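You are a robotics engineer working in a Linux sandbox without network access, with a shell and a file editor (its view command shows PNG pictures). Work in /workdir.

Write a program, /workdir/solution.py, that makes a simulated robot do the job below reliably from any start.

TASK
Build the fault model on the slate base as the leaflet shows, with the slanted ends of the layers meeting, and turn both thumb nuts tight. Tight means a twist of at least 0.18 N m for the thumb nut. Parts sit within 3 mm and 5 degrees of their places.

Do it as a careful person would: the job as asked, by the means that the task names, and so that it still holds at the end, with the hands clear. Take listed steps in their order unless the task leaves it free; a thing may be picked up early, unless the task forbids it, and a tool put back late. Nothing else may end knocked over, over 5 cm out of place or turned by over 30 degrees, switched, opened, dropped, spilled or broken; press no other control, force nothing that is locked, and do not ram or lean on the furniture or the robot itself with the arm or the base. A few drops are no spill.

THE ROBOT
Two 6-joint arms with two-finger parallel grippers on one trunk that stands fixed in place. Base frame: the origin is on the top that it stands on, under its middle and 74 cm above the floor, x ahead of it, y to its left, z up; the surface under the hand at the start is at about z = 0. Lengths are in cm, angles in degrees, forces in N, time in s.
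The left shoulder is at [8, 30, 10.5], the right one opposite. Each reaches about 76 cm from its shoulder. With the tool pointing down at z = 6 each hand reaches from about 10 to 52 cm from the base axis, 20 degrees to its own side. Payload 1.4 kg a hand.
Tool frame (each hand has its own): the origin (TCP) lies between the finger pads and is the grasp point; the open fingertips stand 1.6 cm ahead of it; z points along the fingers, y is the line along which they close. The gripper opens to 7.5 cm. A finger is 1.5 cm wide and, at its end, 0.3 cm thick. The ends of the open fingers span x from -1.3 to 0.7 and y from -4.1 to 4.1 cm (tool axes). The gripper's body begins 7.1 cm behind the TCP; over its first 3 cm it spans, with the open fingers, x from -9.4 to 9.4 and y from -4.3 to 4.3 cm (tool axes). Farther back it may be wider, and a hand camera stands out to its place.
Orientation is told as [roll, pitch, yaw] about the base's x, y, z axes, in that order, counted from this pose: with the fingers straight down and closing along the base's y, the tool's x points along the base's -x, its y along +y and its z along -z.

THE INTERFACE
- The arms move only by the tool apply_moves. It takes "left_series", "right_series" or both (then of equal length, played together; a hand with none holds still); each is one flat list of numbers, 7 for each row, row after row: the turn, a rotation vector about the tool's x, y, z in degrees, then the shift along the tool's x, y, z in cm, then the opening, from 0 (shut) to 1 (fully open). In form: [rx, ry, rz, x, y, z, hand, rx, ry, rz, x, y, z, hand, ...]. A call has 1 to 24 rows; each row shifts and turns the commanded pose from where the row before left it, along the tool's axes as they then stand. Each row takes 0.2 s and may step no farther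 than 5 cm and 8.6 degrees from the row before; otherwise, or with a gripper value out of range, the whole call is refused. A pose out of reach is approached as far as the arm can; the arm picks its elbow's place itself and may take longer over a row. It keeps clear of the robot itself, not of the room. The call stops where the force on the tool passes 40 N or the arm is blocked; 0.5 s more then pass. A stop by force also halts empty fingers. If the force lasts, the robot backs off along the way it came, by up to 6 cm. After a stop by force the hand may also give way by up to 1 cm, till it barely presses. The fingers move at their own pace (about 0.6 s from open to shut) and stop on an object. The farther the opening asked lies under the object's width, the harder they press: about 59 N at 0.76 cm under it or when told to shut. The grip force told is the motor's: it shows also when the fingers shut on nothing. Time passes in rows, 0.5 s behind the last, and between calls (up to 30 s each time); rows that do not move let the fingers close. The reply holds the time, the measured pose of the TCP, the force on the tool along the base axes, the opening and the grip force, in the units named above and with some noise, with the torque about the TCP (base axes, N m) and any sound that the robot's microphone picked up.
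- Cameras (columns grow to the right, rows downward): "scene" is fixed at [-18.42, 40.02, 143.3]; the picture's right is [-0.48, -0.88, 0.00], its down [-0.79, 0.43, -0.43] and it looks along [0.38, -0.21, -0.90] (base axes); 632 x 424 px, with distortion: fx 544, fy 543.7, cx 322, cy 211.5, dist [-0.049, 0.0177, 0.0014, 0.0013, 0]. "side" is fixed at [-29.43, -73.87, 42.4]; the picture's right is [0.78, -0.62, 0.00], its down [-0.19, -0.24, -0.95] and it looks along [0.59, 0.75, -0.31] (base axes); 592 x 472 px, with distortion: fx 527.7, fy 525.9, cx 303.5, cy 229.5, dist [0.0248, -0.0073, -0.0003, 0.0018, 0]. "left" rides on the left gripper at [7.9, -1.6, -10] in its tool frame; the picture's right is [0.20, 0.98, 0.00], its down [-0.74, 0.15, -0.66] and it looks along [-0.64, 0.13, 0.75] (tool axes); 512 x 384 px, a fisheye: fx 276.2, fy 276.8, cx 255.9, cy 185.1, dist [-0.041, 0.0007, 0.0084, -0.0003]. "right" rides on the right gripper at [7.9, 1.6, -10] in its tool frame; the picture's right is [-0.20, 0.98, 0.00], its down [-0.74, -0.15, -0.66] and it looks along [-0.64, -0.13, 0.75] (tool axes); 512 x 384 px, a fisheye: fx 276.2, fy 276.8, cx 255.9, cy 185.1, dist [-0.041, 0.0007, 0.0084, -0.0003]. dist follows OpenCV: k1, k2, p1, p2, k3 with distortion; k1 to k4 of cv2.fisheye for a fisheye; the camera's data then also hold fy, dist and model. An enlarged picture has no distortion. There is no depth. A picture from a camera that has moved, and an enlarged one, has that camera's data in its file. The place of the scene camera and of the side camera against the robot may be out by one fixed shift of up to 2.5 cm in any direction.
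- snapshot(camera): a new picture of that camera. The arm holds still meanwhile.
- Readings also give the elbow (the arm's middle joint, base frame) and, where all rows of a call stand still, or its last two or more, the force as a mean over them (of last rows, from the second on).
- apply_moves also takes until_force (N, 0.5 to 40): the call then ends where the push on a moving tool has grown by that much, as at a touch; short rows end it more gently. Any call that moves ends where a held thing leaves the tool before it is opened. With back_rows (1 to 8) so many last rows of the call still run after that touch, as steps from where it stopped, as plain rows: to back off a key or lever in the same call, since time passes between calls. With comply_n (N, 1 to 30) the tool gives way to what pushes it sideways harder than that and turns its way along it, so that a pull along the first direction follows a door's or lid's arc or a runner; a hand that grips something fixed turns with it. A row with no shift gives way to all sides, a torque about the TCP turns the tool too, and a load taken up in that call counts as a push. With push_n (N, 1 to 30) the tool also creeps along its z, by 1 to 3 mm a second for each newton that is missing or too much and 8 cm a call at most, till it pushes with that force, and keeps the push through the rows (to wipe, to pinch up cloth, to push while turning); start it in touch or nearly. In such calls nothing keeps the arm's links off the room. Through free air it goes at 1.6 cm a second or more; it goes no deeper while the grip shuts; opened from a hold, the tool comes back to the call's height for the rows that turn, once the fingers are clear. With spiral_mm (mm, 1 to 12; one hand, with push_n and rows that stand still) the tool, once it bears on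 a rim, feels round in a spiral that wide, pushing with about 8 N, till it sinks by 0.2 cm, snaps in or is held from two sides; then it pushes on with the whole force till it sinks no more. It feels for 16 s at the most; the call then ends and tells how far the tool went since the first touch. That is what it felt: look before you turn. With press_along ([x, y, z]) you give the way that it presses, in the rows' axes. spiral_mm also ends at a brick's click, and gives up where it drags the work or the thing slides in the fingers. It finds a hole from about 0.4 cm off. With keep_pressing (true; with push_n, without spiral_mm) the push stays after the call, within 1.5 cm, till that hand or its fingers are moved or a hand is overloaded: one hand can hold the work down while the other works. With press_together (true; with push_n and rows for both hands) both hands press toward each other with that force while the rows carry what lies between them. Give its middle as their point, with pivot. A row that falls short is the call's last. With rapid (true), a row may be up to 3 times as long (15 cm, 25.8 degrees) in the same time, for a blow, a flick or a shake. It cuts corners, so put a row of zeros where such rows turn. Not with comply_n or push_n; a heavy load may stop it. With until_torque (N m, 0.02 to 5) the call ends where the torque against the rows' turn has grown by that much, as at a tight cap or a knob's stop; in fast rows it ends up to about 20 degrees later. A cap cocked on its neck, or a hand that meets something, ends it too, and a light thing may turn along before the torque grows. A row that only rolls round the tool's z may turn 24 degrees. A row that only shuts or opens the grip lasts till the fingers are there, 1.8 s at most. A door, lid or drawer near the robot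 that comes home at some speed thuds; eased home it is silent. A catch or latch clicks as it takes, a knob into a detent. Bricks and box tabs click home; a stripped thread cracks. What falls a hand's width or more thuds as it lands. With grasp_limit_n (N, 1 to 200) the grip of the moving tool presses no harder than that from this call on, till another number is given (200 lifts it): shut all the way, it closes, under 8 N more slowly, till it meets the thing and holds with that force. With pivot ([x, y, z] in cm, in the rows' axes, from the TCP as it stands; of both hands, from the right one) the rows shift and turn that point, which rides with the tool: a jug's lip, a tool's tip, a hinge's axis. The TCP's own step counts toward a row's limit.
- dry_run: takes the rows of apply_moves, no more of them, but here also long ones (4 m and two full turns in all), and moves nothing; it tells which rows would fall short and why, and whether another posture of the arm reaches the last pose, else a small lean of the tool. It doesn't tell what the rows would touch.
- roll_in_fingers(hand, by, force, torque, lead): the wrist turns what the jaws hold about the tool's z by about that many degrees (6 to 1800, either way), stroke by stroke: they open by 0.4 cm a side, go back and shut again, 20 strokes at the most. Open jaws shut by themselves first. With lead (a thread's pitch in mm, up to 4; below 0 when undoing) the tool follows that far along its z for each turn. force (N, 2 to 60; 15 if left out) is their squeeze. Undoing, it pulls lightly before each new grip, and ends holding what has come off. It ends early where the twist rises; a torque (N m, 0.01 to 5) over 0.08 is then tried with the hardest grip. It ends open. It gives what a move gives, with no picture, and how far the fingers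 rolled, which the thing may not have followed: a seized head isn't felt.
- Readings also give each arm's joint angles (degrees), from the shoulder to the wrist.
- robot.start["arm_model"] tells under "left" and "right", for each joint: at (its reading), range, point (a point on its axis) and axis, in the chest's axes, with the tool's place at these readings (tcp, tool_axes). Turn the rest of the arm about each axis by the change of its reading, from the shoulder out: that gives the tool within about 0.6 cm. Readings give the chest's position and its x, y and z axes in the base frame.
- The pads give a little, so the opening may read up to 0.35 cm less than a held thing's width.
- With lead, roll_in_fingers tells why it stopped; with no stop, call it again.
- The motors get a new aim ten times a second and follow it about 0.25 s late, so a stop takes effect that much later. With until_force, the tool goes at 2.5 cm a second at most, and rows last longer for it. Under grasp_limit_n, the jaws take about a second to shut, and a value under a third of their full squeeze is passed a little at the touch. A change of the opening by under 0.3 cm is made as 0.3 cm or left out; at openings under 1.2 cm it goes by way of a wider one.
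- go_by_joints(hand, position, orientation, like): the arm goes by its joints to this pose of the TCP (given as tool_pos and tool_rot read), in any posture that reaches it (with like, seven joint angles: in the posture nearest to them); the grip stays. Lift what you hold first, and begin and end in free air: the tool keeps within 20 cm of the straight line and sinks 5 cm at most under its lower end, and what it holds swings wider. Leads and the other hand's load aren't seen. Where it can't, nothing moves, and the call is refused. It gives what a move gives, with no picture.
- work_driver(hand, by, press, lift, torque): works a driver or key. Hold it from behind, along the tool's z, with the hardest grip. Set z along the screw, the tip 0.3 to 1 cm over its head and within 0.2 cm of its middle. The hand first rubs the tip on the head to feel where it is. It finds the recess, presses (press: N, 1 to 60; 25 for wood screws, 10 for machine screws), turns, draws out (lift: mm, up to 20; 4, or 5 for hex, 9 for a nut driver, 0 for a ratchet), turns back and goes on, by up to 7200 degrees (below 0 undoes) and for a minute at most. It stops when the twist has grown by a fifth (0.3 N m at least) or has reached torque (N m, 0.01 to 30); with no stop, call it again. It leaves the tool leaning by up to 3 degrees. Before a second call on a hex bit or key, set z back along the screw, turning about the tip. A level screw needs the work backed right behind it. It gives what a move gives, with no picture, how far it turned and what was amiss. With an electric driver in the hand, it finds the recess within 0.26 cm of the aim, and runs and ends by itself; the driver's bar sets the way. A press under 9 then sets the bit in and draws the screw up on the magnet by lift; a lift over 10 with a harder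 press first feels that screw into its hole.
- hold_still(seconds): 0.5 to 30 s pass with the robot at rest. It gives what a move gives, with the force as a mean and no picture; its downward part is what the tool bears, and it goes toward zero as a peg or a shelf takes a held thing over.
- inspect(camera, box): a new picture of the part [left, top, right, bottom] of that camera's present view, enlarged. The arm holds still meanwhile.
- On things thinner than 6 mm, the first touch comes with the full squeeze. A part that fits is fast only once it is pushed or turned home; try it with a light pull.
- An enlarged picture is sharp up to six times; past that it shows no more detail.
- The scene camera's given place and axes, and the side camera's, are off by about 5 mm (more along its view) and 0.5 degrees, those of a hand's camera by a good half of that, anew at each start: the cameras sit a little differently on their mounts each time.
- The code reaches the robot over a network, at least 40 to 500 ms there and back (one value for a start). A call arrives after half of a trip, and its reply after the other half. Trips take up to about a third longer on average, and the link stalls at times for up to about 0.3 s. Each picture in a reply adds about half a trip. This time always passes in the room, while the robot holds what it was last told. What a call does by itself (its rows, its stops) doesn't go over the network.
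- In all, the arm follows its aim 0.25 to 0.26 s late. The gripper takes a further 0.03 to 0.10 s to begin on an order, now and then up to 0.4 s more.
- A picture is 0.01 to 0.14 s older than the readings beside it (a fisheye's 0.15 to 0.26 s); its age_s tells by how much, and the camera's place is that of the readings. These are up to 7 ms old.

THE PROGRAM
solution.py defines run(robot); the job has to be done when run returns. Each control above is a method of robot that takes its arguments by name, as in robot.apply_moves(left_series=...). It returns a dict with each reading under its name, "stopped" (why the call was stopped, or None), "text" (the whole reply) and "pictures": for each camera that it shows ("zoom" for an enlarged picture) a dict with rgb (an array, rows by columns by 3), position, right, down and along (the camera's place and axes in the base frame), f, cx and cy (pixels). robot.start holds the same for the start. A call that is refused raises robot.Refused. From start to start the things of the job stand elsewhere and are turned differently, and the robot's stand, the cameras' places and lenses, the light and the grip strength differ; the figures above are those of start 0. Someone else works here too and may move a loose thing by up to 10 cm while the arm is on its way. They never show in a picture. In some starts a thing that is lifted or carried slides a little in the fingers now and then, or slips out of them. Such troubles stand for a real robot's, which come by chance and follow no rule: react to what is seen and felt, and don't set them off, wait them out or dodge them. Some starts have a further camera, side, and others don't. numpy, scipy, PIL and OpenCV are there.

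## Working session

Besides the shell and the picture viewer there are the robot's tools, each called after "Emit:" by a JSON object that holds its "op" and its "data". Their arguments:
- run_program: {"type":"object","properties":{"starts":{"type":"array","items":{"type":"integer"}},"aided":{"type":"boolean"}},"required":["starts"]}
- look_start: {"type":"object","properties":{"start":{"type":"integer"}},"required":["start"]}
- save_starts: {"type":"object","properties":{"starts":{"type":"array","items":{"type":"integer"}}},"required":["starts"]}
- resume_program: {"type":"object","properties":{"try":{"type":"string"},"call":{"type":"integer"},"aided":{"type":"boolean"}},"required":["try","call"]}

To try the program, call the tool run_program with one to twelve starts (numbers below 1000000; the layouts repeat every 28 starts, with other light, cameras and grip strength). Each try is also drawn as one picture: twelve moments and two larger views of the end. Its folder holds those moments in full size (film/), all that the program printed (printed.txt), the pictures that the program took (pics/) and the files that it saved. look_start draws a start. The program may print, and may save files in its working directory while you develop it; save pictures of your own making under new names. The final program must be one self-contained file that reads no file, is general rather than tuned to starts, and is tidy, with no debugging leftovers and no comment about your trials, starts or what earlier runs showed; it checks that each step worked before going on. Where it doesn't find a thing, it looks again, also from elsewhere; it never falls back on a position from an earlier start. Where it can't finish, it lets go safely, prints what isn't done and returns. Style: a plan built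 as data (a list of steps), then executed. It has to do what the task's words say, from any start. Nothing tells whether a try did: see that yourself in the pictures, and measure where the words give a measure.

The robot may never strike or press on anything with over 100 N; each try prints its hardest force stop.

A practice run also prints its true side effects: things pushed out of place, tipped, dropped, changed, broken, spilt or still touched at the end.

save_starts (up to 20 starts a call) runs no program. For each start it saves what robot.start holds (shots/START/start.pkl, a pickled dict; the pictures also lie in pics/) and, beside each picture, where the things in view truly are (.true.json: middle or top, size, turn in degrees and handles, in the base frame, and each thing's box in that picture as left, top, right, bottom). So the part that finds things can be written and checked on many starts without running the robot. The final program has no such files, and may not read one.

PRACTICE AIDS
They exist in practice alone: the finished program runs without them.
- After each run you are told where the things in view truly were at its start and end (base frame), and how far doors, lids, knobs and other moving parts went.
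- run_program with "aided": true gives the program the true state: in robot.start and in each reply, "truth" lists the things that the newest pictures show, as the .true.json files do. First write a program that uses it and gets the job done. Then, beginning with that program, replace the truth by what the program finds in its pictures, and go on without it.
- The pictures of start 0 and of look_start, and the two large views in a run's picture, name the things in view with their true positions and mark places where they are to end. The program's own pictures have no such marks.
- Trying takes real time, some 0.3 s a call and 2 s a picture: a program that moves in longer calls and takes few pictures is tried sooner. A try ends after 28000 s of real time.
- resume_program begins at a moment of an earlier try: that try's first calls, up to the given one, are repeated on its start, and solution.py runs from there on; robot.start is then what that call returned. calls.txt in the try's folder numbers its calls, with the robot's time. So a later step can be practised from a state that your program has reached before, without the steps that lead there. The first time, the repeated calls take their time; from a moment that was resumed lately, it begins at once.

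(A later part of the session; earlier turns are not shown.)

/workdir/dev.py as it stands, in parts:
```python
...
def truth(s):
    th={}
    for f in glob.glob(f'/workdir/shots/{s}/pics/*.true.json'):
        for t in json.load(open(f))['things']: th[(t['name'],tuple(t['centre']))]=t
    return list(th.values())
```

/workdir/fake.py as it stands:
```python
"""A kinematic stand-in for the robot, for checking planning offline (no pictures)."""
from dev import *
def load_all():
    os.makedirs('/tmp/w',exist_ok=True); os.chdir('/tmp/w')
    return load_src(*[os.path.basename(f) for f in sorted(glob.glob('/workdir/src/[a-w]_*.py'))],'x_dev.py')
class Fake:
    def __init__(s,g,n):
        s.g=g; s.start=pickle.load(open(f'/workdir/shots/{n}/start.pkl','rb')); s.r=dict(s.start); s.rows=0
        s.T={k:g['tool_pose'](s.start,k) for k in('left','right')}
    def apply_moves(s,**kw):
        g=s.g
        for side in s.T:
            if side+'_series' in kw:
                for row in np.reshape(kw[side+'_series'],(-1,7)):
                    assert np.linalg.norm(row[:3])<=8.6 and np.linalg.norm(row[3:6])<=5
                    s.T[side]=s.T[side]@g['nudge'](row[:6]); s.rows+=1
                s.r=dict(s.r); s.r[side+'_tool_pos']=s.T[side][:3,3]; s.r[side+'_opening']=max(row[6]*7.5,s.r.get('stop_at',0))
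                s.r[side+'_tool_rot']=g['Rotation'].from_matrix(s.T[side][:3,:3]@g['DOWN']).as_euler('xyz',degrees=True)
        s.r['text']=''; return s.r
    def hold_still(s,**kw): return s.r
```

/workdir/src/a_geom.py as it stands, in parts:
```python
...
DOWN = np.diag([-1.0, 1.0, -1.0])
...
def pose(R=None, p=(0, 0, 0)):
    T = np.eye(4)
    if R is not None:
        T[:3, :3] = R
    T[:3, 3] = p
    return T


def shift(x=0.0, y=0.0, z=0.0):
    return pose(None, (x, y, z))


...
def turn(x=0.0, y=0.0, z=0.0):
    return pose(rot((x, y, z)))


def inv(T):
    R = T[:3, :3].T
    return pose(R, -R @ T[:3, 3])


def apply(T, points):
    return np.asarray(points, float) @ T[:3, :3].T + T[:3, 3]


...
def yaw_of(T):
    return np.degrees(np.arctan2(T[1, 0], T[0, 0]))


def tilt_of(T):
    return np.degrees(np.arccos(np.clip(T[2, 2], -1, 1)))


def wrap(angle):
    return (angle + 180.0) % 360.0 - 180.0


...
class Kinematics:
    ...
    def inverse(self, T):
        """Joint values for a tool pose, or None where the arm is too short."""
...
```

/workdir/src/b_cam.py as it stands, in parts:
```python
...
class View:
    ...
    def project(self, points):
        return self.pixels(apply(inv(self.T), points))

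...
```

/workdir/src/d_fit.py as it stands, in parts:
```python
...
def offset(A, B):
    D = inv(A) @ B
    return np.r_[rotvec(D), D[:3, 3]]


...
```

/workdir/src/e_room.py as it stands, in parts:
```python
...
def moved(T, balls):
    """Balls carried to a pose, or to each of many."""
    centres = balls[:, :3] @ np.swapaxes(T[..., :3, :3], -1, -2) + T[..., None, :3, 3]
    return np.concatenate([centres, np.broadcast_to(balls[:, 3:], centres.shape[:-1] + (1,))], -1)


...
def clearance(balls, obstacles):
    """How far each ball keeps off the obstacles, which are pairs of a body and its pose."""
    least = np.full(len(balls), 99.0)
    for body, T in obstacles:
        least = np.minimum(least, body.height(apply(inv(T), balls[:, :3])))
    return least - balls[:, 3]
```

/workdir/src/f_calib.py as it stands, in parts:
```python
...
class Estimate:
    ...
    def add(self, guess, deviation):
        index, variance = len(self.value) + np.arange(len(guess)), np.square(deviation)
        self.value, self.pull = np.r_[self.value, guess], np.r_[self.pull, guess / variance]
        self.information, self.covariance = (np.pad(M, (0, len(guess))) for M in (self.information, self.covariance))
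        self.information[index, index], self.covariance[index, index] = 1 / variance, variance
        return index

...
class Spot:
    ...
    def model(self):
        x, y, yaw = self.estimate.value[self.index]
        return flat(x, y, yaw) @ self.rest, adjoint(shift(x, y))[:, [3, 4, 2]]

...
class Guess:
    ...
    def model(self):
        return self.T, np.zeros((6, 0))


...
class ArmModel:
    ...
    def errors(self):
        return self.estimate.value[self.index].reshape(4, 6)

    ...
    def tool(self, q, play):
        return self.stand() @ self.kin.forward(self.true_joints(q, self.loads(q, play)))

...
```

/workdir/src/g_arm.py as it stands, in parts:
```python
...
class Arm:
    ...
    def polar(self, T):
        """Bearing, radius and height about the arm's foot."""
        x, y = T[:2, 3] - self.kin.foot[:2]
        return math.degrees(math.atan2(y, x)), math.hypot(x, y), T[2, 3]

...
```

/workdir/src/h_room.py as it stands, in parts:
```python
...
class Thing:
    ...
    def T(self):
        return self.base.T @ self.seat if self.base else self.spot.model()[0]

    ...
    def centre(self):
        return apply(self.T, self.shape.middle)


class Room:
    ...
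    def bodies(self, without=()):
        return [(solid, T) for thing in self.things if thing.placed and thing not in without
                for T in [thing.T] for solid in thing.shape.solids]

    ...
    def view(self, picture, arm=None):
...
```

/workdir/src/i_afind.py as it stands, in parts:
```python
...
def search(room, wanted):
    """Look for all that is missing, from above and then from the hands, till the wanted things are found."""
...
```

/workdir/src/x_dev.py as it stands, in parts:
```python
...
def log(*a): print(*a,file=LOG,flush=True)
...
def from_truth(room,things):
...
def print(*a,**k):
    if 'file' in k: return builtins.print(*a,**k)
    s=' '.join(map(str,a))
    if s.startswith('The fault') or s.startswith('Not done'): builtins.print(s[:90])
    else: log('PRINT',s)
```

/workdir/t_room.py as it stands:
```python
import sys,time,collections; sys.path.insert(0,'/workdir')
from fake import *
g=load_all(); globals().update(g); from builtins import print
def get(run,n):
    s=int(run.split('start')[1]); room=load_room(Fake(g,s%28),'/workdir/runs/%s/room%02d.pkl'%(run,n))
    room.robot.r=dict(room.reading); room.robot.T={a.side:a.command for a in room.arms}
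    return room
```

```bash
cd /workdir && cat > /tmp/r1.py <<'E'
exec(open('/workdir/t_room.py').read())
for s in range(84,96):
    run='024_start%d'%s; n=len(glob.glob('/workdir/runs/%s/room*.pkl'%run))
    for k in ([3,n] if s==90 else [n]):
        room=get(run,k)
        for a in room.arms: print(s,k,a.side[0],*[np.round(e,1) for e in a.model.errors()[:3]])
print(room.arms[1].kin.points)
room=get('024_start90',3); print(room.arms[1].kin.points, room.arms[1].kin.home[:3,3])
E
python3 /tmp/r1.py; sed -n '/== get to know the right arm/,/== find the parts/p' runs/024_start90/log.txt | cut -c1-140 | head -60
```

```text
84 25 l [-0.2  0.1 -0.1  1.8  0.2  1.6] [-0.1  0.   0.1  0.4  1.1  1.1] [-0.  -0.7 -0.1  1.   0.5 -0.1]
84 25 r [-0.2 -0.   0.2 -3.3  0.5  2.3] [-0.2  0.   0.   0.3  0.9  0.9] [-0.1 -0.9 -0.  -1.2  0.5 -0. ]
85 20 l [-0.1  0.6  0.9  0.8  0.5  0.6] [-0.1  0.  -0.   0.4  0.9  1. ] [ 0.1 -1.2 -0.   0.5  0.3 -0.1]
85 20 r [-0.   0.4 -0.8  1.4  0.4 -0.9] [-0.2  0.   0.1  0.3  0.8  1. ] [-0.1 -0.6 -0.   0.2  0.2 -0.3]
86 22 l [-0.1 -0.3  0.2  3.   0.8 -0.1] [-0.1  0.1  0.1  0.4  0.8  1.1] [-0.  -0.8 -0.   0.3  0.1 -0.3]
86 22 r [ 0.5  1.  -0.7  0.9  0.1 -1.5] [-0.1  0.   0.1  0.4  0.9  1. ] [-0.1 -1.4  0.1 -0.5 -0.3 -0.3]
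87 26 l [ 0.4  0.4 -0.  -1.  -1.5 -2.3] [-0.1  0.   0.   0.3  1.   1. ] [ 0.1 -0.9  0.1  0.4  0.2  0.1]
87 26 r [ 0.5 -0.1 -0.1 -1.5 -1.5 -1.1] [-0.1  0.   0.1  0.3  0.8  1. ] [ 0.  -0.6  0.1  0.4  0.2 -0.1]
88 20 l [-0.2  0.  -0.5 -0.3 -0.6 -1. ] [-0.1  0.   0.   0.3  0.7  1. ] [ 0.1 -0.3 -0.   0.1  0.1 -0.2]
88 20 r [-0.1  0.5  0.2  1.7  0.3 -0.5] [-0.1  0.   0.   0.2  0.9  1. ] [-0.1 -1.2 -0.   0.9 -0.1 -0.3]
89 20 l [-0.4 -0.1 -0.1 -2.8  1.4 -0.8] [-0.1  0.   0.1  0.6  0.7  0.9] [ 0.1 -0.5 -0.1 -1.2 -0.6  0. ]
89 20 r [ 0.3  0.1 -1.   1.5 -1.3  2.5] [-0.1  0.   0.1  0.4  0.9  1. ] [-0.2 -0.4  0.1  0.3 -0.2 -0.2]
90 3 l [ 0.1  0.4 -0.5 -1.7 -0.9  0.4] [-0.1  0.   0.   0.3  0.6  1. ] [ 0.1 -0.5  0.   0.1 -0.2  0.1]
90 3 r [-0.   0.4  0.3  4.2 -2.2  0.9] [-0.1  0.   0.1  0.4  0.7  1. ] [-0.  -0.9 -0.   2.7  0.  -0.1]
90 29 l [ 0.1  0.1 -0.4 -1.7 -0.9  0.4] [-0.1  0.   0.   0.3  0.8  1. ] [ 0.1 -0.5  0.  -0.1  0.1 -0. ]
90 29 r [ 0.   0.1  0.4  4.2 -2.3  0.9] [-0.1  0.1  0.1  0.4  0.9  1. ] [ 0.2 -1.1  0.   2.6  0.4 -0.4]
91 21 l [-0.6 -0.   0.1 -0.8  1.5  2.3] [-0.1  0.   0.1  0.4  1.   1.1] [ 0.2 -0.6 -0.1 -0.9  0.2  0.1]
91 21 r [ 0.5  0.1  0.7  1.  -2.5  4.6] [-0.2  0.   0.   0.5  0.7  1.1] [-0.1 -0.9  0.1 -0.1  0.7  0. ]
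92 22 l [ 0.2 -0.   0.6  4.1  0.7 -0.6] [-0.2  0.   0.   0.4  0.8  1.1] [-0.2 -0.6  0.   1.4 -0.4 -0.3]
92 22 r [ 0.   0.  -0.2  0.   1.3  1.6] [-0.2  0.1  0.   0.3  0.8  1. ] [-0.1 -0.6  0.  -0.2 -0.3  0.1]
93 25 l [ 0.7 -0.1 -0.2  1.4 -2.3  4. ] [-0.1  0.1  0.   0.4  0.9  1. ] [ 0.2 -0.5  0.1  0.1 -0.1 -0.1]
93 25 r [ 0.2  0.5 -0.6  2.8  0.5 -1.3] [-0.1  0.   0.   0.3  1.1  1. ] [ 0.1 -0.7  0.   0.8 -1.  -0.2]
94 20 l [-0.   0.  -0.2 -1.  -0.1 -2.6] [-0.2  0.   0.1  0.3  1.   1. ] [ 0.3 -0.6 -0.  -0.1  0.4 -0.2]
94 20 r [-0.5  0.9  0.1  1.7  1.2  3. ] [-0.1  0.   0.   0.4  0.8  1.1] [-0.1 -1.3 -0.1  1.1  0.8 -0.1]
95 26 l [ 0.4  0.1 -0.5  0.4 -1.6  4.6] [-0.1  0.   0.1  0.5  0.9  1.1] [ 0.2 -0.6  0.1  0.1  0.8 -0.1]
95 26 r [ 0.1  0.3 -0.   1.3  0.1  0.8] [-0.1  0.   0.   0.4  1.1  1. ] [ 0.  -0.7  0.   0.8  0.2 -0.1]
[[  5.99 -29.99   6.42]
 [  7.99 -29.99  10.51]
 [  7.99 -29.99  36.92]
 [ 32.49 -29.99  42.92]
 [ 32.49 -29.99  35.51]
 [ 32.49 -29.99  35.51]]
[[  5.99 -30.01   6.4 ]
 [  7.99 -30.01  10.49]
 [  7.99 -30.01  36.89]
 [ 32.49 -30.01  42.89]
 [ 32.49 -30.01  35.5 ]
 [ 32.49 -30.01  35.5 ]] [ 28.09 -30.01  18.86]
== get to know the right arm 0 68.2 real 114
      fit 24 right slate base 0.83 284
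      fit 24 right right red layer 0.94 76
      fit 25 right slate base 0.87 282
      fit 25 right left blue layer 0.91 86
      fit 25 right right black layer 0.94 75
      fit 26 right slate base 0.86 290
      fit 26 right left blue layer 0.91 90
      fit 26 right right black layer 0.95 84
      fit 26 right right blue layer 0.91 38
      fit 26 right right cream layer 0.94 59
      fit 27 right slate base 0.85 330
      fit 27 right left pink layer 0.94 98
      fit 27 right left blue layer 0.91 107
      fit 27 right right blue layer 0.9 86
      fit 27 right right green layer 0.91 69
      fit 28 right slate base 0.85 287
      fit 28 right left pink layer 0.94 97
      fit 28 right left blue layer 0.91 97
      fit 28 right right blue layer 0.9 79
      fit 28 right right green layer 0.9 42
      fit 29 right slate base 0.87 292
      fit 29 right left blue layer 0.87 54
      fit 29 right right blue layer 0.89 77
      fit 30 right slate base 0.88 231
      fit 30 right left blue layer 0.9 98
      fit 30 right right black layer 0.94 77
      fit 30 right right blue layer 0.91 86
saved room03.pkl t 106.0
== read the base's label 0 106.0 real 152
   label [(-1, 0.53), (-1, 0.74), (-1, 0.82), (-1, 0.85), (-1, 0.89), (-1, 0.84), (-1, 0.72), (1, 0.07), (-1, 0.75), (-1, 0.8), (-1, 0.92), 
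saved room04.pkl t 107.2
== find the parts 0 107.2 real 153
```

```bash
cd /workdir && cat > /tmp/r1.py <<'E'
exec(open('/workdir/t_room.py').read())
room=get('024_start90',22); old=get('024_start90',21)
E=room.estimate
for eye,spot,seen,info in E.sightings[-4:]:
    W=eye.model()[0]@seen; print(getattr(eye,'q',None),'world',W[:3,3],Rotation.from_matrix(W[:3,:3]).as_euler('xyz',degrees=True),'miss',offset(spot.model()[0],W)); print('  loads',eye.loads, 'on tool',eye.on_tool[:3,3])
E.value[:len(old.estimate.value)]=old.estimate.value
W=eye.model()[0]@seen; print(W[:3,3],Rotation.from_matrix(W[:3,:3]).as_euler('xyz',degrees=True), eye.model()[0][:3,3])
L=np.array([e.loads for e,_,_,_ in E.sightings if hasattr(e,'loads') and e.arm is eye.arm]); print(L.min(0),L.max(0))
E
python3 /tmp/r1.py; grep -E " 9[23][0-9]\.| 940" runs/024_start90/calls.txt | tail -14
```

```text
[ 43.45  16.84  -9.2  -34.75  23.09  39.87] world [36.31 10.03  0.05] [ -0.06  -0.09 -91.71] miss [-0.06 -0.09 -0.    0.02  0.02  0.05]
  loads [-0.84  8.07  5.67  0.62 -0.15 -0.  ] on tool [  7.74   1.55 -10.08]
[-12.35  33.26 -15.81 -18.94 -13.82 -76.87] world [47.27 19.29 -0.07] [ -0.26  -0.27 -89.8 ] miss [-0.26 -0.27 -0.04  0.03 -0.   -0.07]
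  loads [-1.    9.63  5.09  0.03  0.07 -0.  ] on tool [  7.84  -1.77 -10.01]
[-12.35  33.26 -15.81 -18.94 -13.82 -76.87] world [36.31  9.99  0.1 ] [ -0.15  -0.62 -91.61] miss [-0.14 -0.62  0.09  0.06  0.02  0.1 ]
  loads [-1.    9.63  5.09  0.03  0.07 -0.  ] on tool [  7.84  -1.77 -10.01]
[ 41.46  60.38 -63.31 -26.17  25.17  43.35] world [50.14 10.75  0.37] [  0.08   0.43 -90.83] miss [ 0.08  0.43 -0.08  0.07  0.02  0.37]
  loads [ 1.   12.73  5.53  0.67 -0.16 -0.  ] on tool [  7.76   1.57 -10.08]
[50.26 10.73  0.43] [  0.12   0.46 -90.85] [46.36 -1.8  11.53]
[-1.    3.88  4.55 -0.27 -0.23 -0.  ] [ 1.   12.97  5.75  0.83  0.19  0.01]
605 920.5 s apply_moves
606 921.6 s apply_moves
607 923.0 s apply_moves
608 928.7 s apply_moves
609 930.0 s apply_moves
610 936.1 s apply_moves
611 939.1 s apply_moves
612 940.2 s hold_still
613 940.4 s snapshot
```

```bash
cd /workdir && cat > /tmp/r1.py <<'E'
exec(open('/workdir/t_room.py').read())
for s in range(84,96):
    run='024_start%d'%s; n=len(glob.glob('/workdir/runs/%s/room*.pkl'%run)); seenkeys=set()
    last=get(run,n); ref=Room(Fake(g,s%28)); from_truth(ref,[t for t in truth(s%28) if t['name']!='thumb nut'])
    B=ref.base.T if abs(wrap(yaw_of(ref.base.T)-yaw_of(last.base.T)))<90 else ref.base.T@turn(z=180)
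    G=last.base.T@inv(B); G=shift(*(last.base.T[:3,3]-B[:3,3]))
    for k in range(3,n+1):
        room=get(run,k); m=len(room.estimate.value); room.estimate.value[:]=last.estimate.value[:m]
        for eye,spot,seen,info in room.estimate.sightings:
            key=(round(seen[0,3],4),round(seen[1,3],4))
            if key in seenkeys or not hasattr(eye,'q') or eye.q[2]>-44: continue
            seenkeys.add(key); W=eye.model()[0]@seen
            t=min([t for t in ref.things if t.placed],key=lambda t:np.linalg.norm((G@t.T)[:3,3]-W[:3,3])); e=W[:3,3]-(G@t.T)[:3,3]
            if np.linalg.norm(e)<3: print(s,np.round(eye.q),'stand',np.round(eye.arm.errors()[2][3:],1),t.name,'err',np.round(e,1),'miss',np.round(W[:3,3]-spot.model()[0][:3,3],1))
E
python3 /tmp/r1.py
```

```text
84 [ 25.  55. -53.  -6.   0.  46.] stand [ 1.   0.5 -0.1] left pink layer err [0.1 0.1 0. ] miss [-0.  0.  0.]
84 [ 25.  55. -53.  -6.   0.  46.] stand [ 1.   0.5 -0.1] left black layer err [ 0.1  0.2 -0.1] miss [-0.1  0.1 -0.1]
84 [ 31.  42. -51.  -3.  32.  62.] stand [-1.2  0.5 -0. ] slate base err [-0.   0.1 -0. ] miss [-0.   0.1 -0. ]
84 [ 34.  43. -53.  -5.  32.  59.] stand [-1.2  0.5 -0. ] slate base err [ 0.   0.1 -0. ] miss [ 0.   0.1 -0. ]
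84 [ 34.  47. -60.  -1.  33.  59.] stand [-1.2  0.5 -0. ] slate base err [-0.2  0.1  0.1] miss [-0.2  0.1  0.1]
84 [ 35.  44. -56.  -5.  31.  57.] stand [-1.2  0.5 -0. ] slate base err [-0. -0. -0.] miss [-0. -0. -0.]
84 [ 34.  45. -57.  -2.  31.  59.] stand [-1.2  0.5 -0. ] slate base err [-0.  0.  0.] miss [-0.  0.  0.]
84 [ 34.  47. -58.  -3.  32.  59.] stand [-1.2  0.5 -0. ] slate base err [-0.2 -0.2  0. ] miss [-0.2 -0.2  0. ]
84 [ 65.  62. -60. -37.  22.  25.] stand [-1.2  0.5 -0. ] left cream layer err [0.  0.1 0. ] miss [0. 0. 0.]
84 [ 65.  62. -60. -37.  22.  25.] stand [-1.2  0.5 -0. ] right black layer err [ 0.1  0.2 -0. ] miss [ 0.   0.1 -0. ]
84 [ 65.  62. -60. -37.  22.  25.] stand [-1.2  0.5 -0. ] right green layer err [ 0.3  0.3 -0.1] miss [ 0.2  0.2 -0.1]
84 [ 32.  44. -55.  -3.  36.  60.] stand [-1.2  0.5 -0. ] slate base err [ 0.  -0.1 -0. ] miss [ 0.  -0.1 -0. ]
84 [ 34.  45. -58.  -2.  32.  60.] stand [-1.2  0.5 -0. ] slate base err [-0.1  0.   0.1] miss [-0.1  0.   0.1]
84 [ 30.  42. -49.  -4.  34.  64.] stand [-1.2  0.5 -0. ] slate base err [-0.   0.1 -0. ] miss [-0.   0.1 -0. ]
84 [-55.  52. -46. -31.  19.  38.] stand [ 1.   0.5 -0.1] slate base err [0.  0.1 0. ] miss [0.  0.1 0. ]
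85 [-45.  39. -46. -21. -25. -39.] stand [ 0.5  0.3 -0.1] slate base err [-0.   0.1  0.1] miss [-0.   0.1  0.1]
85 [-65.  53. -51. -26. -24. -44.] stand [ 0.5  0.3 -0.1] left blue layer err [-0.  -0.3 -0.1] miss [-0.1 -0.2 -0.1]
85 [-65.  53. -51. -26. -24. -44.] stand [ 0.5  0.3 -0.1] right yellow layer err [-0.  -0.1  0. ] miss [-0.1 -0.   0. ]
85 [-46.  46. -60. -11. -22. -39.] stand [ 0.5  0.3 -0.1] slate base err [-0.   0.1  0.1] miss [-0.   0.1  0.1]
85 [-47.  46. -59. -17. -24. -37.] stand [ 0.5  0.3 -0.1] slate base err [0.  0.2 0.1] miss [0.  0.2 0.1]
85 [-69.  59. -58. -36. -20. -28.] stand [ 0.5  0.3 -0.1] right red layer err [ 0.1 -0.4  0. ] miss [-0.1 -0.2  0. ]
85 [-69.  59. -58. -36. -20. -28.] stand [ 0.5  0.3 -0.1] right yellow layer err [ 0.1 -0.   0. ] miss [0. 0. 0.]
85 [-47.  46. -60. -17. -24. -37.] stand [ 0.5  0.3 -0.1] slate base err [-0.   0.2  0.1] miss [-0.   0.2  0.1]
85 [-46.  45. -59. -12. -22. -41.] stand [ 0.5  0.3 -0.1] slate base err [0.  0.2 0.1] miss [0.  0.2 0.1]
85 [-74.  57. -57. -32.   3.   8.] stand [ 0.5  0.3 -0.1] slate base err [-0.   0.1  0. ] miss [-0.   0.1  0. ]
85 [-74.  57. -57. -32.   3.   8.] stand [ 0.5  0.3 -0.1] right yellow layer err [0.1 0.1 0.1] miss [0.  0.2 0.1]
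85 [-46.  45. -59. -12. -21. -39.] stand [ 0.5  0.3 -0.1] slate base err [-0.1  0.1  0.1] miss [-0.1  0.1  0.1]
85 [-42.  38. -47. -15. -23. -43.] stand [ 0.5  0.3 -0.1] slate base err [-0.   0.   0.1] miss [-0.   0.   0.1]
85 [ 39.  60. -59. -38.  14.  22.] stand [ 0.2  0.2 -0.3] right cream layer err [-0.1 -0.   0. ] miss [0. 0. 0.]
85 [ 39.  60. -59. -38.  14.  22.] stand [ 0.2  0.2 -0.3] right green layer err [-0.1 -0.1  0. ] miss [-0.1  0.   0. ]
85 [ 54.  58. -59. -11. -30. -76.] stand [ 0.2  0.2 -0.3] right green layer err [-0.4 -0.7 -0. ] miss [ 0. -0. -0.]
85 [ 54.  58. -59. -11. -30. -76.] stand [ 0.2  0.2 -0.3] slate base err [-0.1 -0.  -0.1] miss [-0.1 -0.  -0.1]
86 [-51.  55. -55.  -5.  -1. -38.] stand [-0.5 -0.3 -0.3] left red layer err [ 0.5 -0.1 -0. ] miss [-0. -0. -0.]
87 [ 82.  53. -51. -13. -26. -66.] stand [ 0.4  0.2 -0.1] slate base err [-0.  0.  0.] miss [-0.  0.  0.]
87 [-45.  60. -61. -22. -22. -44.] stand [0.4 0.2 0.1] right blue layer err [ 0.  -0.1 -0. ] miss [-0. -0. -0.]
87 [-45.  60. -61. -22. -22. -44.] stand [0.4 0.2 0.1] right yellow layer err [-0.  -0.2 -0. ] miss [-0.1 -0.1 -0. ]
87 [-63.  55. -53. -17.  27.  59.] stand [0.4 0.2 0.1] slate base err [0.  0.1 0. ] miss [0.  0.1 0. ]
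88 [-55.  61. -63. -20. -24. -47.] stand [ 0.1  0.1 -0.2] right blue layer err [-0.3 -0.2 -0. ] miss [ 0.  -0.1 -0. ]
88 [ 40.  65. -72. -10. -25. -53.] stand [ 0.1  0.1 -0.2] left black layer err [ 0.3 -0.1 -0.1] miss [ 0.  -0.  -0.1]
89 [-76.  59. -61.  -8.  26.  68.] stand [-1.2 -0.6  0. ] left red layer err [-0.2  2.3 -0. ] miss [ 0. -0. -0.]
89 [-76.  59. -61.  -8.  26.  68.] stand [-1.2 -0.6  0. ] left green layer err [ 0.4 -0.1 -0.1] miss [ 0.3 -0.1 -0.1]
89 [-76.  59. -61.  -8.  26.  68.] stand [-1.2 -0.6  0. ] right red layer err [ 0.6  0.1 -0.2] miss [ 0.6  0.  -0.2]
89 [ 49.  59. -54. -30. -38. -48.] stand [-1.2 -0.6  0. ] left black layer err [ 0.   0.1 -0. ] miss [-0.  0. -0.]
89 [ 49.  59. -54. -30. -38. -48.] stand [-1.2 -0.6  0. ] right black layer err [ 0.3 -0.2 -0.1] miss [ 0.4 -0.3 -0.1]
89 [ 44.  49. -62. -13.  34.  48.] stand [ 0.3 -0.2 -0.2] slate base err [ 0.   0.1 -0. ] miss [ 0.   0.1 -0. ]
89 [ 29.  62. -60. -37.  -4.  -3.] stand [-1.2 -0.6  0. ] right black layer err [-0.3 -0.1  0.2] miss [-0.  -0.   0.2]
89 [ 45.  50. -63. -16.  34.  45.] stand [ 0.3 -0.2 -0.2] slate base err [-0.   0.1 -0. ] miss [-0.   0.1 -0. ]
89 [ 46.  47. -60. -17.  33.  45.] stand [ 0.3 -0.2 -0.2] slate base err [ 0. -0.  0.] miss [ 0. -0.  0.]
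89 [ 45.  49. -61. -17.  34.  45.] stand [ 0.3 -0.2 -0.2] slate base err [-0.  0. -0.] miss [-0.  0. -0.]
89 [ 46.  45. -54. -21.  34.  44.] stand [ 0.3 -0.2 -0.2] slate base err [-0.  -0.1  0. ] miss [-0.  -0.1  0. ]
89 [  5.  50. -46.  -4. -16. -96.] stand [-1.2 -0.6  0. ] right green layer err [ 0.1 -0.  -0.1] miss [ 0.  -0.  -0.1]
89 [  5.  50. -46.  -4. -16. -96.] stand [-1.2 -0.6  0. ] slate base err [-0.  -0.2 -0. ] miss [-0.  -0.2 -0. ]
89 [ 45.  45. -55. -20.  34.  45.] stand [ 0.3 -0.2 -0.2] slate base err [ 0.  -0.1  0.1] miss [ 0.  -0.1  0.1]
89 [ 42.  40. -45. -21.  36.  48.] stand [ 0.3 -0.2 -0.2] slate base err [ 0.  -0.1  0. ] miss [ 0.  -0.1  0. ]
90 [ 19.  56. -55.  -2.  31.  90.] stand [-0.1  0.1 -0. ] left cream layer err [-0.1  0.2  0. ] miss [-0.1  0.   0. ]
90 [-79.  55. -55.  -3.  15.  80.] stand [-0.1  0.1 -0. ] right blue layer err [-0.  0. -0.] miss [ 0. -0. -0.]
90 [-79.  55. -55.  -3.  15.  80.] stand [-0.1  0.1 -0. ] right yellow layer err [-0.1  0.1  0. ] miss [-0.  0.  0.]
91 [-76.  59. -60. -23.  18.  37.] stand [-0.9  0.2  0.1] slate base err [-0.  0. -0.] miss [-0.  0. -0.]
91 [-76.  59. -60. -23.  18.  37.] stand [-0.9  0.2  0.1] left green layer err [ 0.2 -0.2 -0.1] miss [ 0.2 -0.2 -0.1]
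91 [-76.  59. -60. -23.  18.  37.] stand [-0.9  0.2  0.1] right red layer err [ 0.3 -0.3 -0.1] miss [ 0.3 -0.2 -0.1]
91 [-76.  59. -60. -23.  18.  37.] stand [-0.9  0.2  0.1] right blue layer err [-0.  -0.1 -0. ] miss [ 0.1 -0.1 -0. ]
91 [-76.  59. -60. -23.  18.  37.] stand [-0.9  0.2  0.1] right yellow layer err [-0.   0.1  0. ] miss [-0.  0.  0.]
91 [-72.  61. -63. -30.   3.   8.] stand [-0.9  0.2  0.1] slate base err [ 0. -0.  0.] miss [ 0. -0.  0.]
91 [-72.  61. -63. -30.   3.   8.] stand [-0.9  0.2  0.1] right blue layer err [-0.1 -0.2 -0.1] miss [ 0.  -0.3 -0.1]
92 [ 22.  61. -60.  -8. -15. 109.] stand [-0.2 -0.3  0.1] left blue layer err [ 0.4  0.1 -0.1] miss [ 0.   0.  -0.1]
92 [ 52.  44. -55. -16.  13.  25.] stand [-0.2 -0.3  0.1] slate base err [-0.1 -0.2  0.1] miss [-0.1 -0.2  0.1]
92 [ 53.  47. -60. -14.  13.  25.] stand [-0.2 -0.3  0.1] slate base err [-0.  -0.3  0.1] miss [-0.  -0.3  0.1]
93 [-83.  59. -61. -20.  27.  51.] stand [ 0.1 -0.1 -0.1] left red layer err [ 0.3 -0.1 -0. ] miss [ 0. -0. -0.]
93 [-83.  59. -61. -20.  27.  51.] stand [ 0.1 -0.1 -0.1] left green layer err [ 0.4  0.3 -0.1] miss [ 0.3  0.3 -0.1]
93 [-83.  59. -61. -20.  27.  51.] stand [ 0.1 -0.1 -0.1] right blue layer err [ 0.3  0.2 -0.1] miss [ 0.2  0.2 -0.1]
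93 [ 48.  65. -68. -16. -41. -73.] stand [ 0.1 -0.1 -0.1] left black layer err [0.1 0.7 0.1] miss [-0.   0.   0.1]
93 [ 48.  65. -68. -16. -41. -73.] stand [ 0.1 -0.1 -0.1] right black layer err [ 0.3  0.5 -0. ] miss [ 0.4  0.3 -0. ]
93 [ 24.  58. -60.  -5.   2.  48.] stand [ 0.1 -0.1 -0.1] right black layer err [-0.1  0.2  0. ] miss [-0. -0.  0.]
93 [ 24.  58. -60.  -5.   2.  48.] stand [ 0.1 -0.1 -0.1] right green layer err [-0.2  0.2 -0.1] miss [-0.1  0.1 -0.1]
93 [ 72.  61. -63. -33.  -8. -12.] stand [ 0.8 -1.  -0.2] slate base err [ 0.2 -0.  -0.2] miss [ 0.2 -0.  -0.2]
93 [ 72.  61. -63. -33.  -8. -12.] stand [ 0.8 -1.  -0.2] right cream layer err [-0.1  0.1 -0. ] miss [-0.   0.1 -0. ]
93 [ 72.  61. -63. -33.  -8. -12.] stand [ 0.8 -1.  -0.2] right green layer err [ 0.2  0.5 -0.1] miss [ 0.3  0.3 -0.1]
93 [ 49.  42. -53. -19.  15.  28.] stand [ 0.8 -1.  -0.2] slate base err [-0.1 -0.2  0.1] miss [-0.1 -0.2  0.1]
93 [ 50.  46. -58. -18.  14.  28.] stand [ 0.8 -1.  -0.2] slate base err [ 0.1 -0.2  0.1] miss [ 0.1 -0.2  0.1]
93 [ 71.  58. -57. -37.  -3.  -4.] stand [ 0.8 -1.  -0.2] slate base err [ 0.1 -0.  -0.3] miss [ 0.1 -0.  -0.3]
93 [ 71.  58. -57. -37.  -3.  -4.] stand [ 0.8 -1.  -0.2] right green layer err [ 0.2  0.4 -0.1] miss [ 0.2  0.3 -0.1]
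93 [ 50.  45. -58. -17.  14.  27.] stand [ 0.8 -1.  -0.2] slate base err [-0.1 -0.2  0.1] miss [-0.1 -0.2  0.1]
94 [ 38.  58. -52. -49.  22.  21.] stand [ 1.1  0.8 -0.1] left pink layer err [ 0.1 -0.  -0. ] miss [ 0.  0. -0.]
94 [ 38.  58. -52. -49.  22.  21.] stand [ 1.1  0.8 -0.1] left black layer err [ 0.1  0.4 -0.1] miss [ 0.   0.2 -0.1]
94 [-38.  53. -48. -26. -29. -49.] stand [-0.1  0.4 -0.2] slate base err [ 0.1  0.  -0. ] miss [ 0.1  0.  -0. ]
94 [-38.  53. -48. -26. -29. -49.] stand [-0.1  0.4 -0.2] right yellow layer err [-0.  -0.1 -0.1] miss [ 0.  -0.1 -0.1]
94 [-41.  60. -61. -20. -24. -46.] stand [-0.1  0.4 -0.2] slate base err [ 0. -0. -0.] miss [ 0. -0. -0.]
94 [-53.  39. -48. -17. -16. -26.] stand [-0.1  0.4 -0.2] slate base err [-0.   0.1  0.1] miss [-0.   0.1  0.1]
94 [-54.  46. -59. -13. -16. -25.] stand [-0.1  0.4 -0.2] slate base err [-0.1  0.1  0.1] miss [-0.1  0.1  0.1]
94 [-54.  42. -52. -15. -16. -26.] stand [-0.1  0.4 -0.2] slate base err [-0.   0.1  0.1] miss [-0.   0.1  0.1]
94 [-54.  46. -60. -10. -16. -26.] stand [-0.1  0.4 -0.2] slate base err [0.  0.1 0.1] miss [0.  0.1 0.1]
94 [-25.  58. -60. -16.   6.  25.] stand [ 1.1  0.8 -0.1] left green layer err [ 0.2 -0.4  0.1] miss [-0.  -0.   0.1]
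94 [-54.  43. -55. -13. -17. -26.] stand [-0.1  0.4 -0.2] slate base err [-0.   0.1  0.1] miss [-0.   0.1  0.1]
95 [-82.  58. -59.  -3.  31.  79.] stand [ 0.1  0.8 -0.1] slate base err [-0.  -0.1  0. ] miss [-0.  -0.1  0. ]
95 [-82.  58. -59.  -3.  31.  79.] stand [ 0.1  0.8 -0.1] left blue layer err [ 0.3 -0.2  0. ] miss [ 0.1 -0.1  0. ]
95 [-82.  58. -59.  -3.  31.  79.] stand [ 0.1  0.8 -0.1] right red layer err [ 0.1  0.1 -0.1] miss [ 0.1  0.2 -0.1]
95 [-82.  58. -59.  -3.  31.  79.] stand [ 0.1  0.8 -0.1] right blue layer err [ 0.1 -0.1  0.1] miss [-0.1 -0.   0.1]
95 [-75.  58. -58. -33.  -3. -12.] stand [ 0.1  0.8 -0.1] left green layer err [ 0.6 -0.1 -0.1] miss [ 0.3 -0.1 -0.1]
95 [-75.  58. -58. -33.  -3. -12.] stand [ 0.1  0.8 -0.1] right blue layer err [ 0.1  0.  -0. ] miss [-0.  0. -0.]
95 [ 68.  53. -49. -37.   5.   6.] stand [ 0.8  0.2 -0.1] right cream layer err [-0.6 -0.6  0.1] miss [-0.  -0.   0.1]
95 [ 68.  53. -49. -37.   5.   6.] stand [ 0.8  0.2 -0.1] right green layer err [ 0.4  0.3 -0.2] miss [ 0.4  0.2 -0.2]
95 [ 69.  61. -62. -32.  -6. -12.] stand [ 0.8  0.2 -0.1] right cream layer err [ 1.9  1.7 -0. ] miss [ 0.  0. -0.]
```

Emit:
{"op": "save_starts", "data": {"starts": [90]}}

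```text
shots/90: start.pkl, pics/000_scene.true.json, pics/000_right.true.json, pics/000_left.true.json, pics/000_side.true.json
```

```bash
cd /workdir && cat > /tmp/r1.py <<'E'
exec(open('/workdir/t_room.py').read())
room=get('024_start90',21); S=pickle.load(open('/workdir/shots/90/start.pkl','rb'))
v=room.view(S['pictures']['scene']); k=3
im=cv2.resize(v.rgb,None,fx=k,fy=k,interpolation=cv2.INTER_CUBIC)
for y in (30,-30):
    for p in v.project(np.array([(6+a*3.6,y+b*10,0.2) for a in (-1,1) for b in (-1,1)])): cv2.circle(im,tuple(int((c+0.5)*k) for c in p),3,(255,0,0),-1)
Image.fromarray(im[780:1100,650:1900]).save('/tmp/a.png')
E
python3 /tmp/r1.py
```

```text
(no output)
```

View /tmp/a.png

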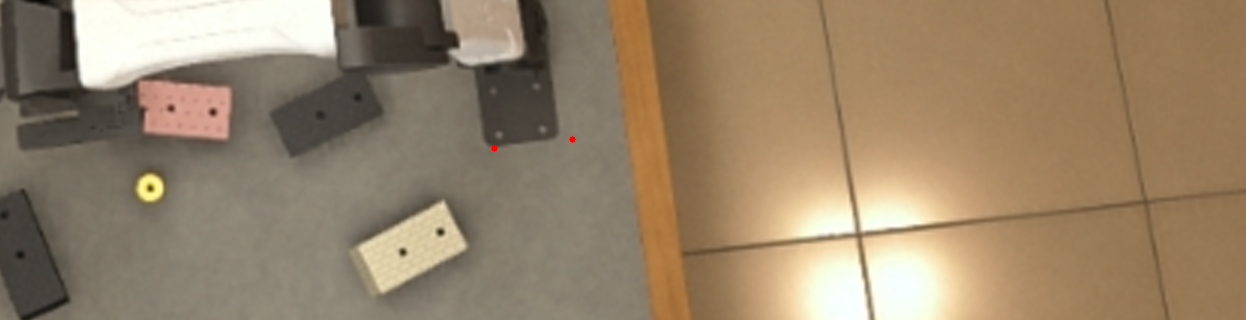

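```bash
cd /workdir && cat >> /tmp/r1.py <<'E'
cs=[]
for y in (30,-30):
    c=(v.project(np.array([6,y,0.]))*k).astype(int); cs.append(cv2.resize(np.pad(im,((200,200),(200,200),(0,0)))[c[1]+50:c[1]+350,c[0]+80:c[0]+320],None,fx=1.6,fy=1.6))
Image.fromarray(np.hstack(cs)).save('/tmp/a.png')
E
python3 /tmp/r1.py
```

```text
(no output)
```

View /tmp/a.png

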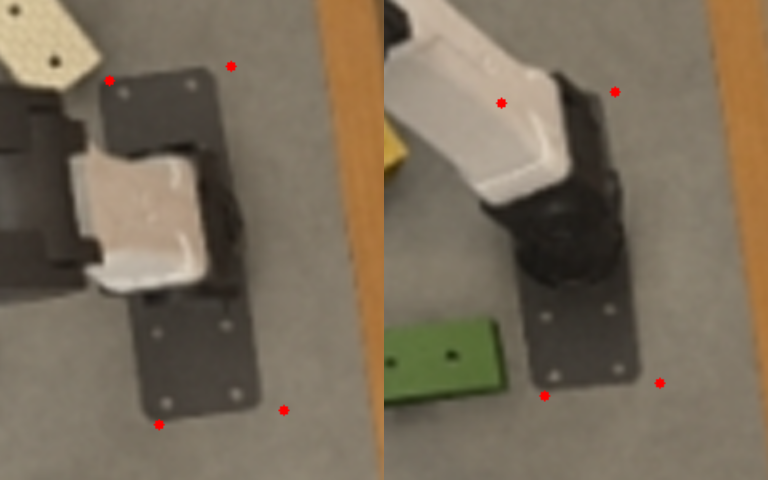

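```bash
cd /workdir && cat > /tmp/r1.py <<'E'
exec(open('/workdir/t_room.py').read())
X=[];Y=[]
for s in range(84,96):
    run='024_start%d'%s; n=len(glob.glob('/workdir/runs/%s/room*.pkl'%run)); room=get(run,n)
    B=[t for t in truth(s%28) if t['name']=='slate base'][0]; d=room.base.centre[:2]-B['centre'][:2]
    es=[]
    for a in room.arms:
        row=[]
        for p in ((39.5,30*a.outward,12),(35,15*a.outward,6)):
            T=shift(*p)@pose(DOWN); row+=list(a.model.tool(a.kin.inverse(T),0)[:3,3]-p-np.r_[d,0])
        Y.append(row); X.append(a.model.errors().ravel())
    print(s,'gauge',d,np.round(Y[-2][:3],1),np.round(Y[-1][:3],1))
Y=np.array(Y);X=np.array(X);print(Y.mean(0),Y.std(0)); print(X.mean(0).reshape(4,6)); print(X.std(0).reshape(4,6))
E
python3 /tmp/r1.py
```

```text
84 gauge [0.07 0.32] [ 0.  -0.1  0.2] [-0.1 -0.  -0. ]
85 gauge [-0.25  0.43] [ 0.  -0.1 -0.1] [ 0. -0. -0.]
86 gauge [-1.03  0.11] [-0.3  0.1  0. ] [0.1 0.1 0.1]
87 gauge [0.77 0.21] [-0.  -0.   0.1] [ 0.1  0.  -0.1]
88 gauge [ 0.24 -0.11] [ 0.  -0.  -0.1] [-0.3  0.1 -0. ]
89 gauge [-0.1  -0.49] [-0.  0. -0.] [ 0.  -0.1  0.2]
90 gauge [ 0.7  -0.25] [-0.   0.1  0. ] [-0.1 -0.1  0.1]
91 gauge [-0.96  0.1 ] [ 0.1 -0.1  0.1] [ 0.  -0.2  0.1]
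92 gauge [-0.53 -0.08] [-0.   0.1  0. ] [0.3 0.1 0.1]
93 gauge [-0.44 -0.58] [-0.  -0.1  0.1] [ 0.2 -0.   0.2]
94 gauge [0.26 0.64] [-0.  -0.1 -0. ] [-0.1 -0.1 -0. ]
95 gauge [-0.   0.3] [-0.1 -0.1  0.2] [ 0.2 -0.1  0.1]
[ 0.01 -0.03  0.04  0.04 -0.07 -0.03] [0.14 0.07 0.08 0.14 0.4  0.1 ]
[[ 0.06  0.19 -0.08  0.65 -0.21  0.69]
 [-0.14  0.04  0.05  0.38  0.89  1.03]
 [ 0.02 -0.76  0.01  0.29  0.1  -0.12]
 [-0.04 -0.12 -0.02  0.12  0.11 -0.02]]
[[0.33 0.31 0.46 1.9  1.21 2.04]
 [0.02 0.01 0.02 0.08 0.11 0.05]
 [0.13 0.28 0.06 0.82 0.43 0.14]
 [0.13 0.16 0.03 0.21 0.16 0.28]]
```

```bash
cd /workdir && cat > /tmp/r1.py <<'E'
exec(open('/workdir/t_room.py').read())
out=[]
for s in range(84,96):
    run='024_start%d'%s; n=len(glob.glob('/workdir/runs/%s/room*.pkl'%run)); seenkeys=set()
    last=get(run,n); B=[t for t in truth(s%28) if t['name']=='slate base'][0]; d=last.base.centre[:2]-B['centre'][:2]
    for k in range(3,n+1):
        room=get(run,k); m=len(room.estimate.value); room.estimate.value[:]=last.estimate.value[:m]
        for eye,spot,seen,info in room.estimate.sightings:
            key=(round(seen[0,3],4),round(seen[1,3],4))
            if key in seenkeys or not hasattr(eye,'q') or spot.index[0]!=room.base.spot.index[0]: continue
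            seenkeys.add(key); W=eye.model()[0]@seen
            q=eye.arm.kin.inverse(shift(*-d)@eye.arm.tool(eye.q,0))
            out.append((s,eye.q,np.array([0,0,-80,-30,0,0]) if q is None else q,offset(spot.model()[0],W)))
for j,sg in ((3,-1),(2,1),(5,1),(5,-1)):
    for e in sorted(out,key=lambda e:sg*e[2][j])[:4 if j<5 else 1]: print(e[0],np.round(e[1]),np.round(e[2]),np.round(e[3],1))
    print()
E
python3 /tmp/r1.py
```

```text
92 [   9.   11.   -4.   -4.  -29. -109.] [   8.   15.   -7.   -0.  -28. -108.] [-0.   0.1 -0.  -0.1 -0.1  0.1]
92 [   6.    7.   -4.   -4.  -31. -103.] [   5.   11.   -7.   -0.  -30. -103.] [ 0.  -0.1 -0.  -0.2 -0.1  0.1]
92 [  1.   8.  -4.  -4. -30. -99.] [  1.  12.  -8.  -0. -30. -99.] [ 0.1  0.1  0.1 -0.2 -0.   0.2]
92 [   4.    7.   -4.   -4.  -31. -102.] [   3.   11.   -7.   -0.  -30. -102.] [-0.   0.  -0.  -0.2 -0.   0.2]

89 [ 45.  50. -63. -16.  34.  45.] [ 46.  56. -74.  -9.  32.  48.] [ 0.  -0.1  0.2 -0.1 -0.  -0. ]
89 [ 44.  49. -62. -13.  34.  48.] [ 45.  55. -73.  -7.  32.  50.] [-0.  -0.1  0.1 -0.1  0.  -0. ]
89 [ 45.  49. -61. -17.  34.  45.] [ 46.  54. -70. -11.  32.  47.] [ 0.1 -0.1  0.2 -0.  -0.  -0. ]
85 [-47.  46. -60. -17. -24. -37.] [-47.  51. -67. -12. -22. -37.] [ 0.   0.1  0.  -0.2 -0.   0.1]

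89 [  34.   29.   -8.   -7.  -29. -111.] [  35.   26.   -5.  -11.  -28. -112.] [-0.3 -0.3  0.1  0.1  0.   0. ]

93 [ 25.  25.  -3. -19.  14. 110.] [ 24.  27.  -6. -16.  14. 111.] [-0.5  0.1 -0.2 -0.  -0.1 -0. ]
```

```bash
cd /workdir && cat > /tmp/r1.py <<'E'
exec(open('/workdir/t_room.py').read())
import re
for d in sorted(glob.glob('/workdir/runs/02[04]_*')):
    L=open(d+'/log.txt').read().split('\n')
    for i,l in enumerate(L):
        if l.startswith('TROUBLE') and ('left the tool' in l or 'missed' in l):
            m=re.search(r'room(\d+)',L[i+1])
            if not m: continue
            try: room=get(os.path.basename(d),int(m.group(1)))
            except Exception as e: print(d,e); continue
            for a in room.arms:
                if a.load: W=a.tool@inv(a.grasp); print(os.path.basename(d),l[8:14],a.load.name,apply(W,a.load.shape.middle),'tilt',round(tilt_of(W)),'opening',a.opening,'base',room.base.centre[:2], [x[:60] for x in L[i:i+14] if 'candidate' in x][:1])
ds=[];cs=[]
for n in range(28):
    room=Room(Fake(g,n)); from_truth(room,truth(n))
    for t in room.layers+room.nuts:
        if t.spot: ds.append((min(a.polar(shift(*t.centre))[1] for a in room.arms),clearance(moved(t.T,t.shape.balls),room.bodies([t])).min(),t in room.nuts))
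ds=np.array(ds)
for k in (0,1): print(np.percentile(ds[ds[:,2]==k][:,:2],[0,2,10,50,90,98,100],axis=0).T)
E
python3 /tmp/r1.py; grep -B6 -A8 "TROUBLE.*missed" runs/024_start84/log.txt | cut -c1-130
```

```text
020_start32 227.5  left red layer [ 32.96 -21.34   5.01] tilt 2 opening 0.0 base [40.9  14.36] ['    candidate red layer 1.0 [ 32.8 -20.8] 70']
020_start32 413.5  left cream layer [29.61 60.5   5.96] tilt 1 opening 0.0 base [40.96 14.36] ['    candidate cream layer 0.99 [27.2 69.6] -60']
020_start32 572.7  right black layer [10.98 52.45  4.94] tilt 0 opening 0.0 base [40.95 14.36] ['    candidate black layer 0.72 [ 8.8 72. ] 0']
024_start87 1070.4 thumb nut [20.27 62.82 40.19] tilt 39 opening 0.0 base [37.17  7.41] ['    candidate thumb nut 0.52 [ 70.  -35.5] 0']
024_start90 142.2  left pink layer [36.61 13.64 13.08] tilt 0 opening 0.0 base [36.39  9.76] []
024_start93 582.7  left green layer [33.28 -7.82  9.85] tilt 6 opening 0.0 base [38.95 17.31] ['    candidate green layer 0.98 [32.8 -7.2] -70']
024_start93 1010.3 right yellow layer [ 59.01 -14.72  20.25] tilt 19 opening 0.0 base [38.96 17.32] ['    candidate yellow layer 0.76 [ 59.2 -16.8] 50']
[[ 9.29 12.61 16.84 30.48 47.76 54.8  59.54]
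 [ 1.42  1.62  2.13  3.92  8.22 10.55 14.6 ]]
[[11.42 11.77 17.81 29.49 44.37 47.09 48.86]
 [ 2.4   2.45  2.75  3.96  7.17  8.43 10.39]]
saved room11.pkl t 544.6
== put the right red layer on its rods 0 544.6 real 695
  bring right red layer right final [ 38.8  -36.55   0.8 ] -81 -> [ 36.91 -15.01] 179
      fit 64 right right red layer 0.89 126
      fit 64 right right yellow layer 0.91 49
PRINT Trouble with the step to put the right red layer on its rods: the fingers missed the right red layer
TROUBLE 564.5 the fingers missed the right red layer
saved room12.pkl t 565.7
== put the right red layer on its rods 1 565.7 real 717
    gone right red layer 8.57688e-06
    candidate red layer 0.99 [ 44. -36.] -80
      fit 65 scene right red layer 0.89 200
    identify right red layer 0.89/0.052 0.71/0.067
   missing []
  bring right red layer right final [ 44.29 -36.01   0.8 ] -81 -> [ 36.91 -15.02] 179
```

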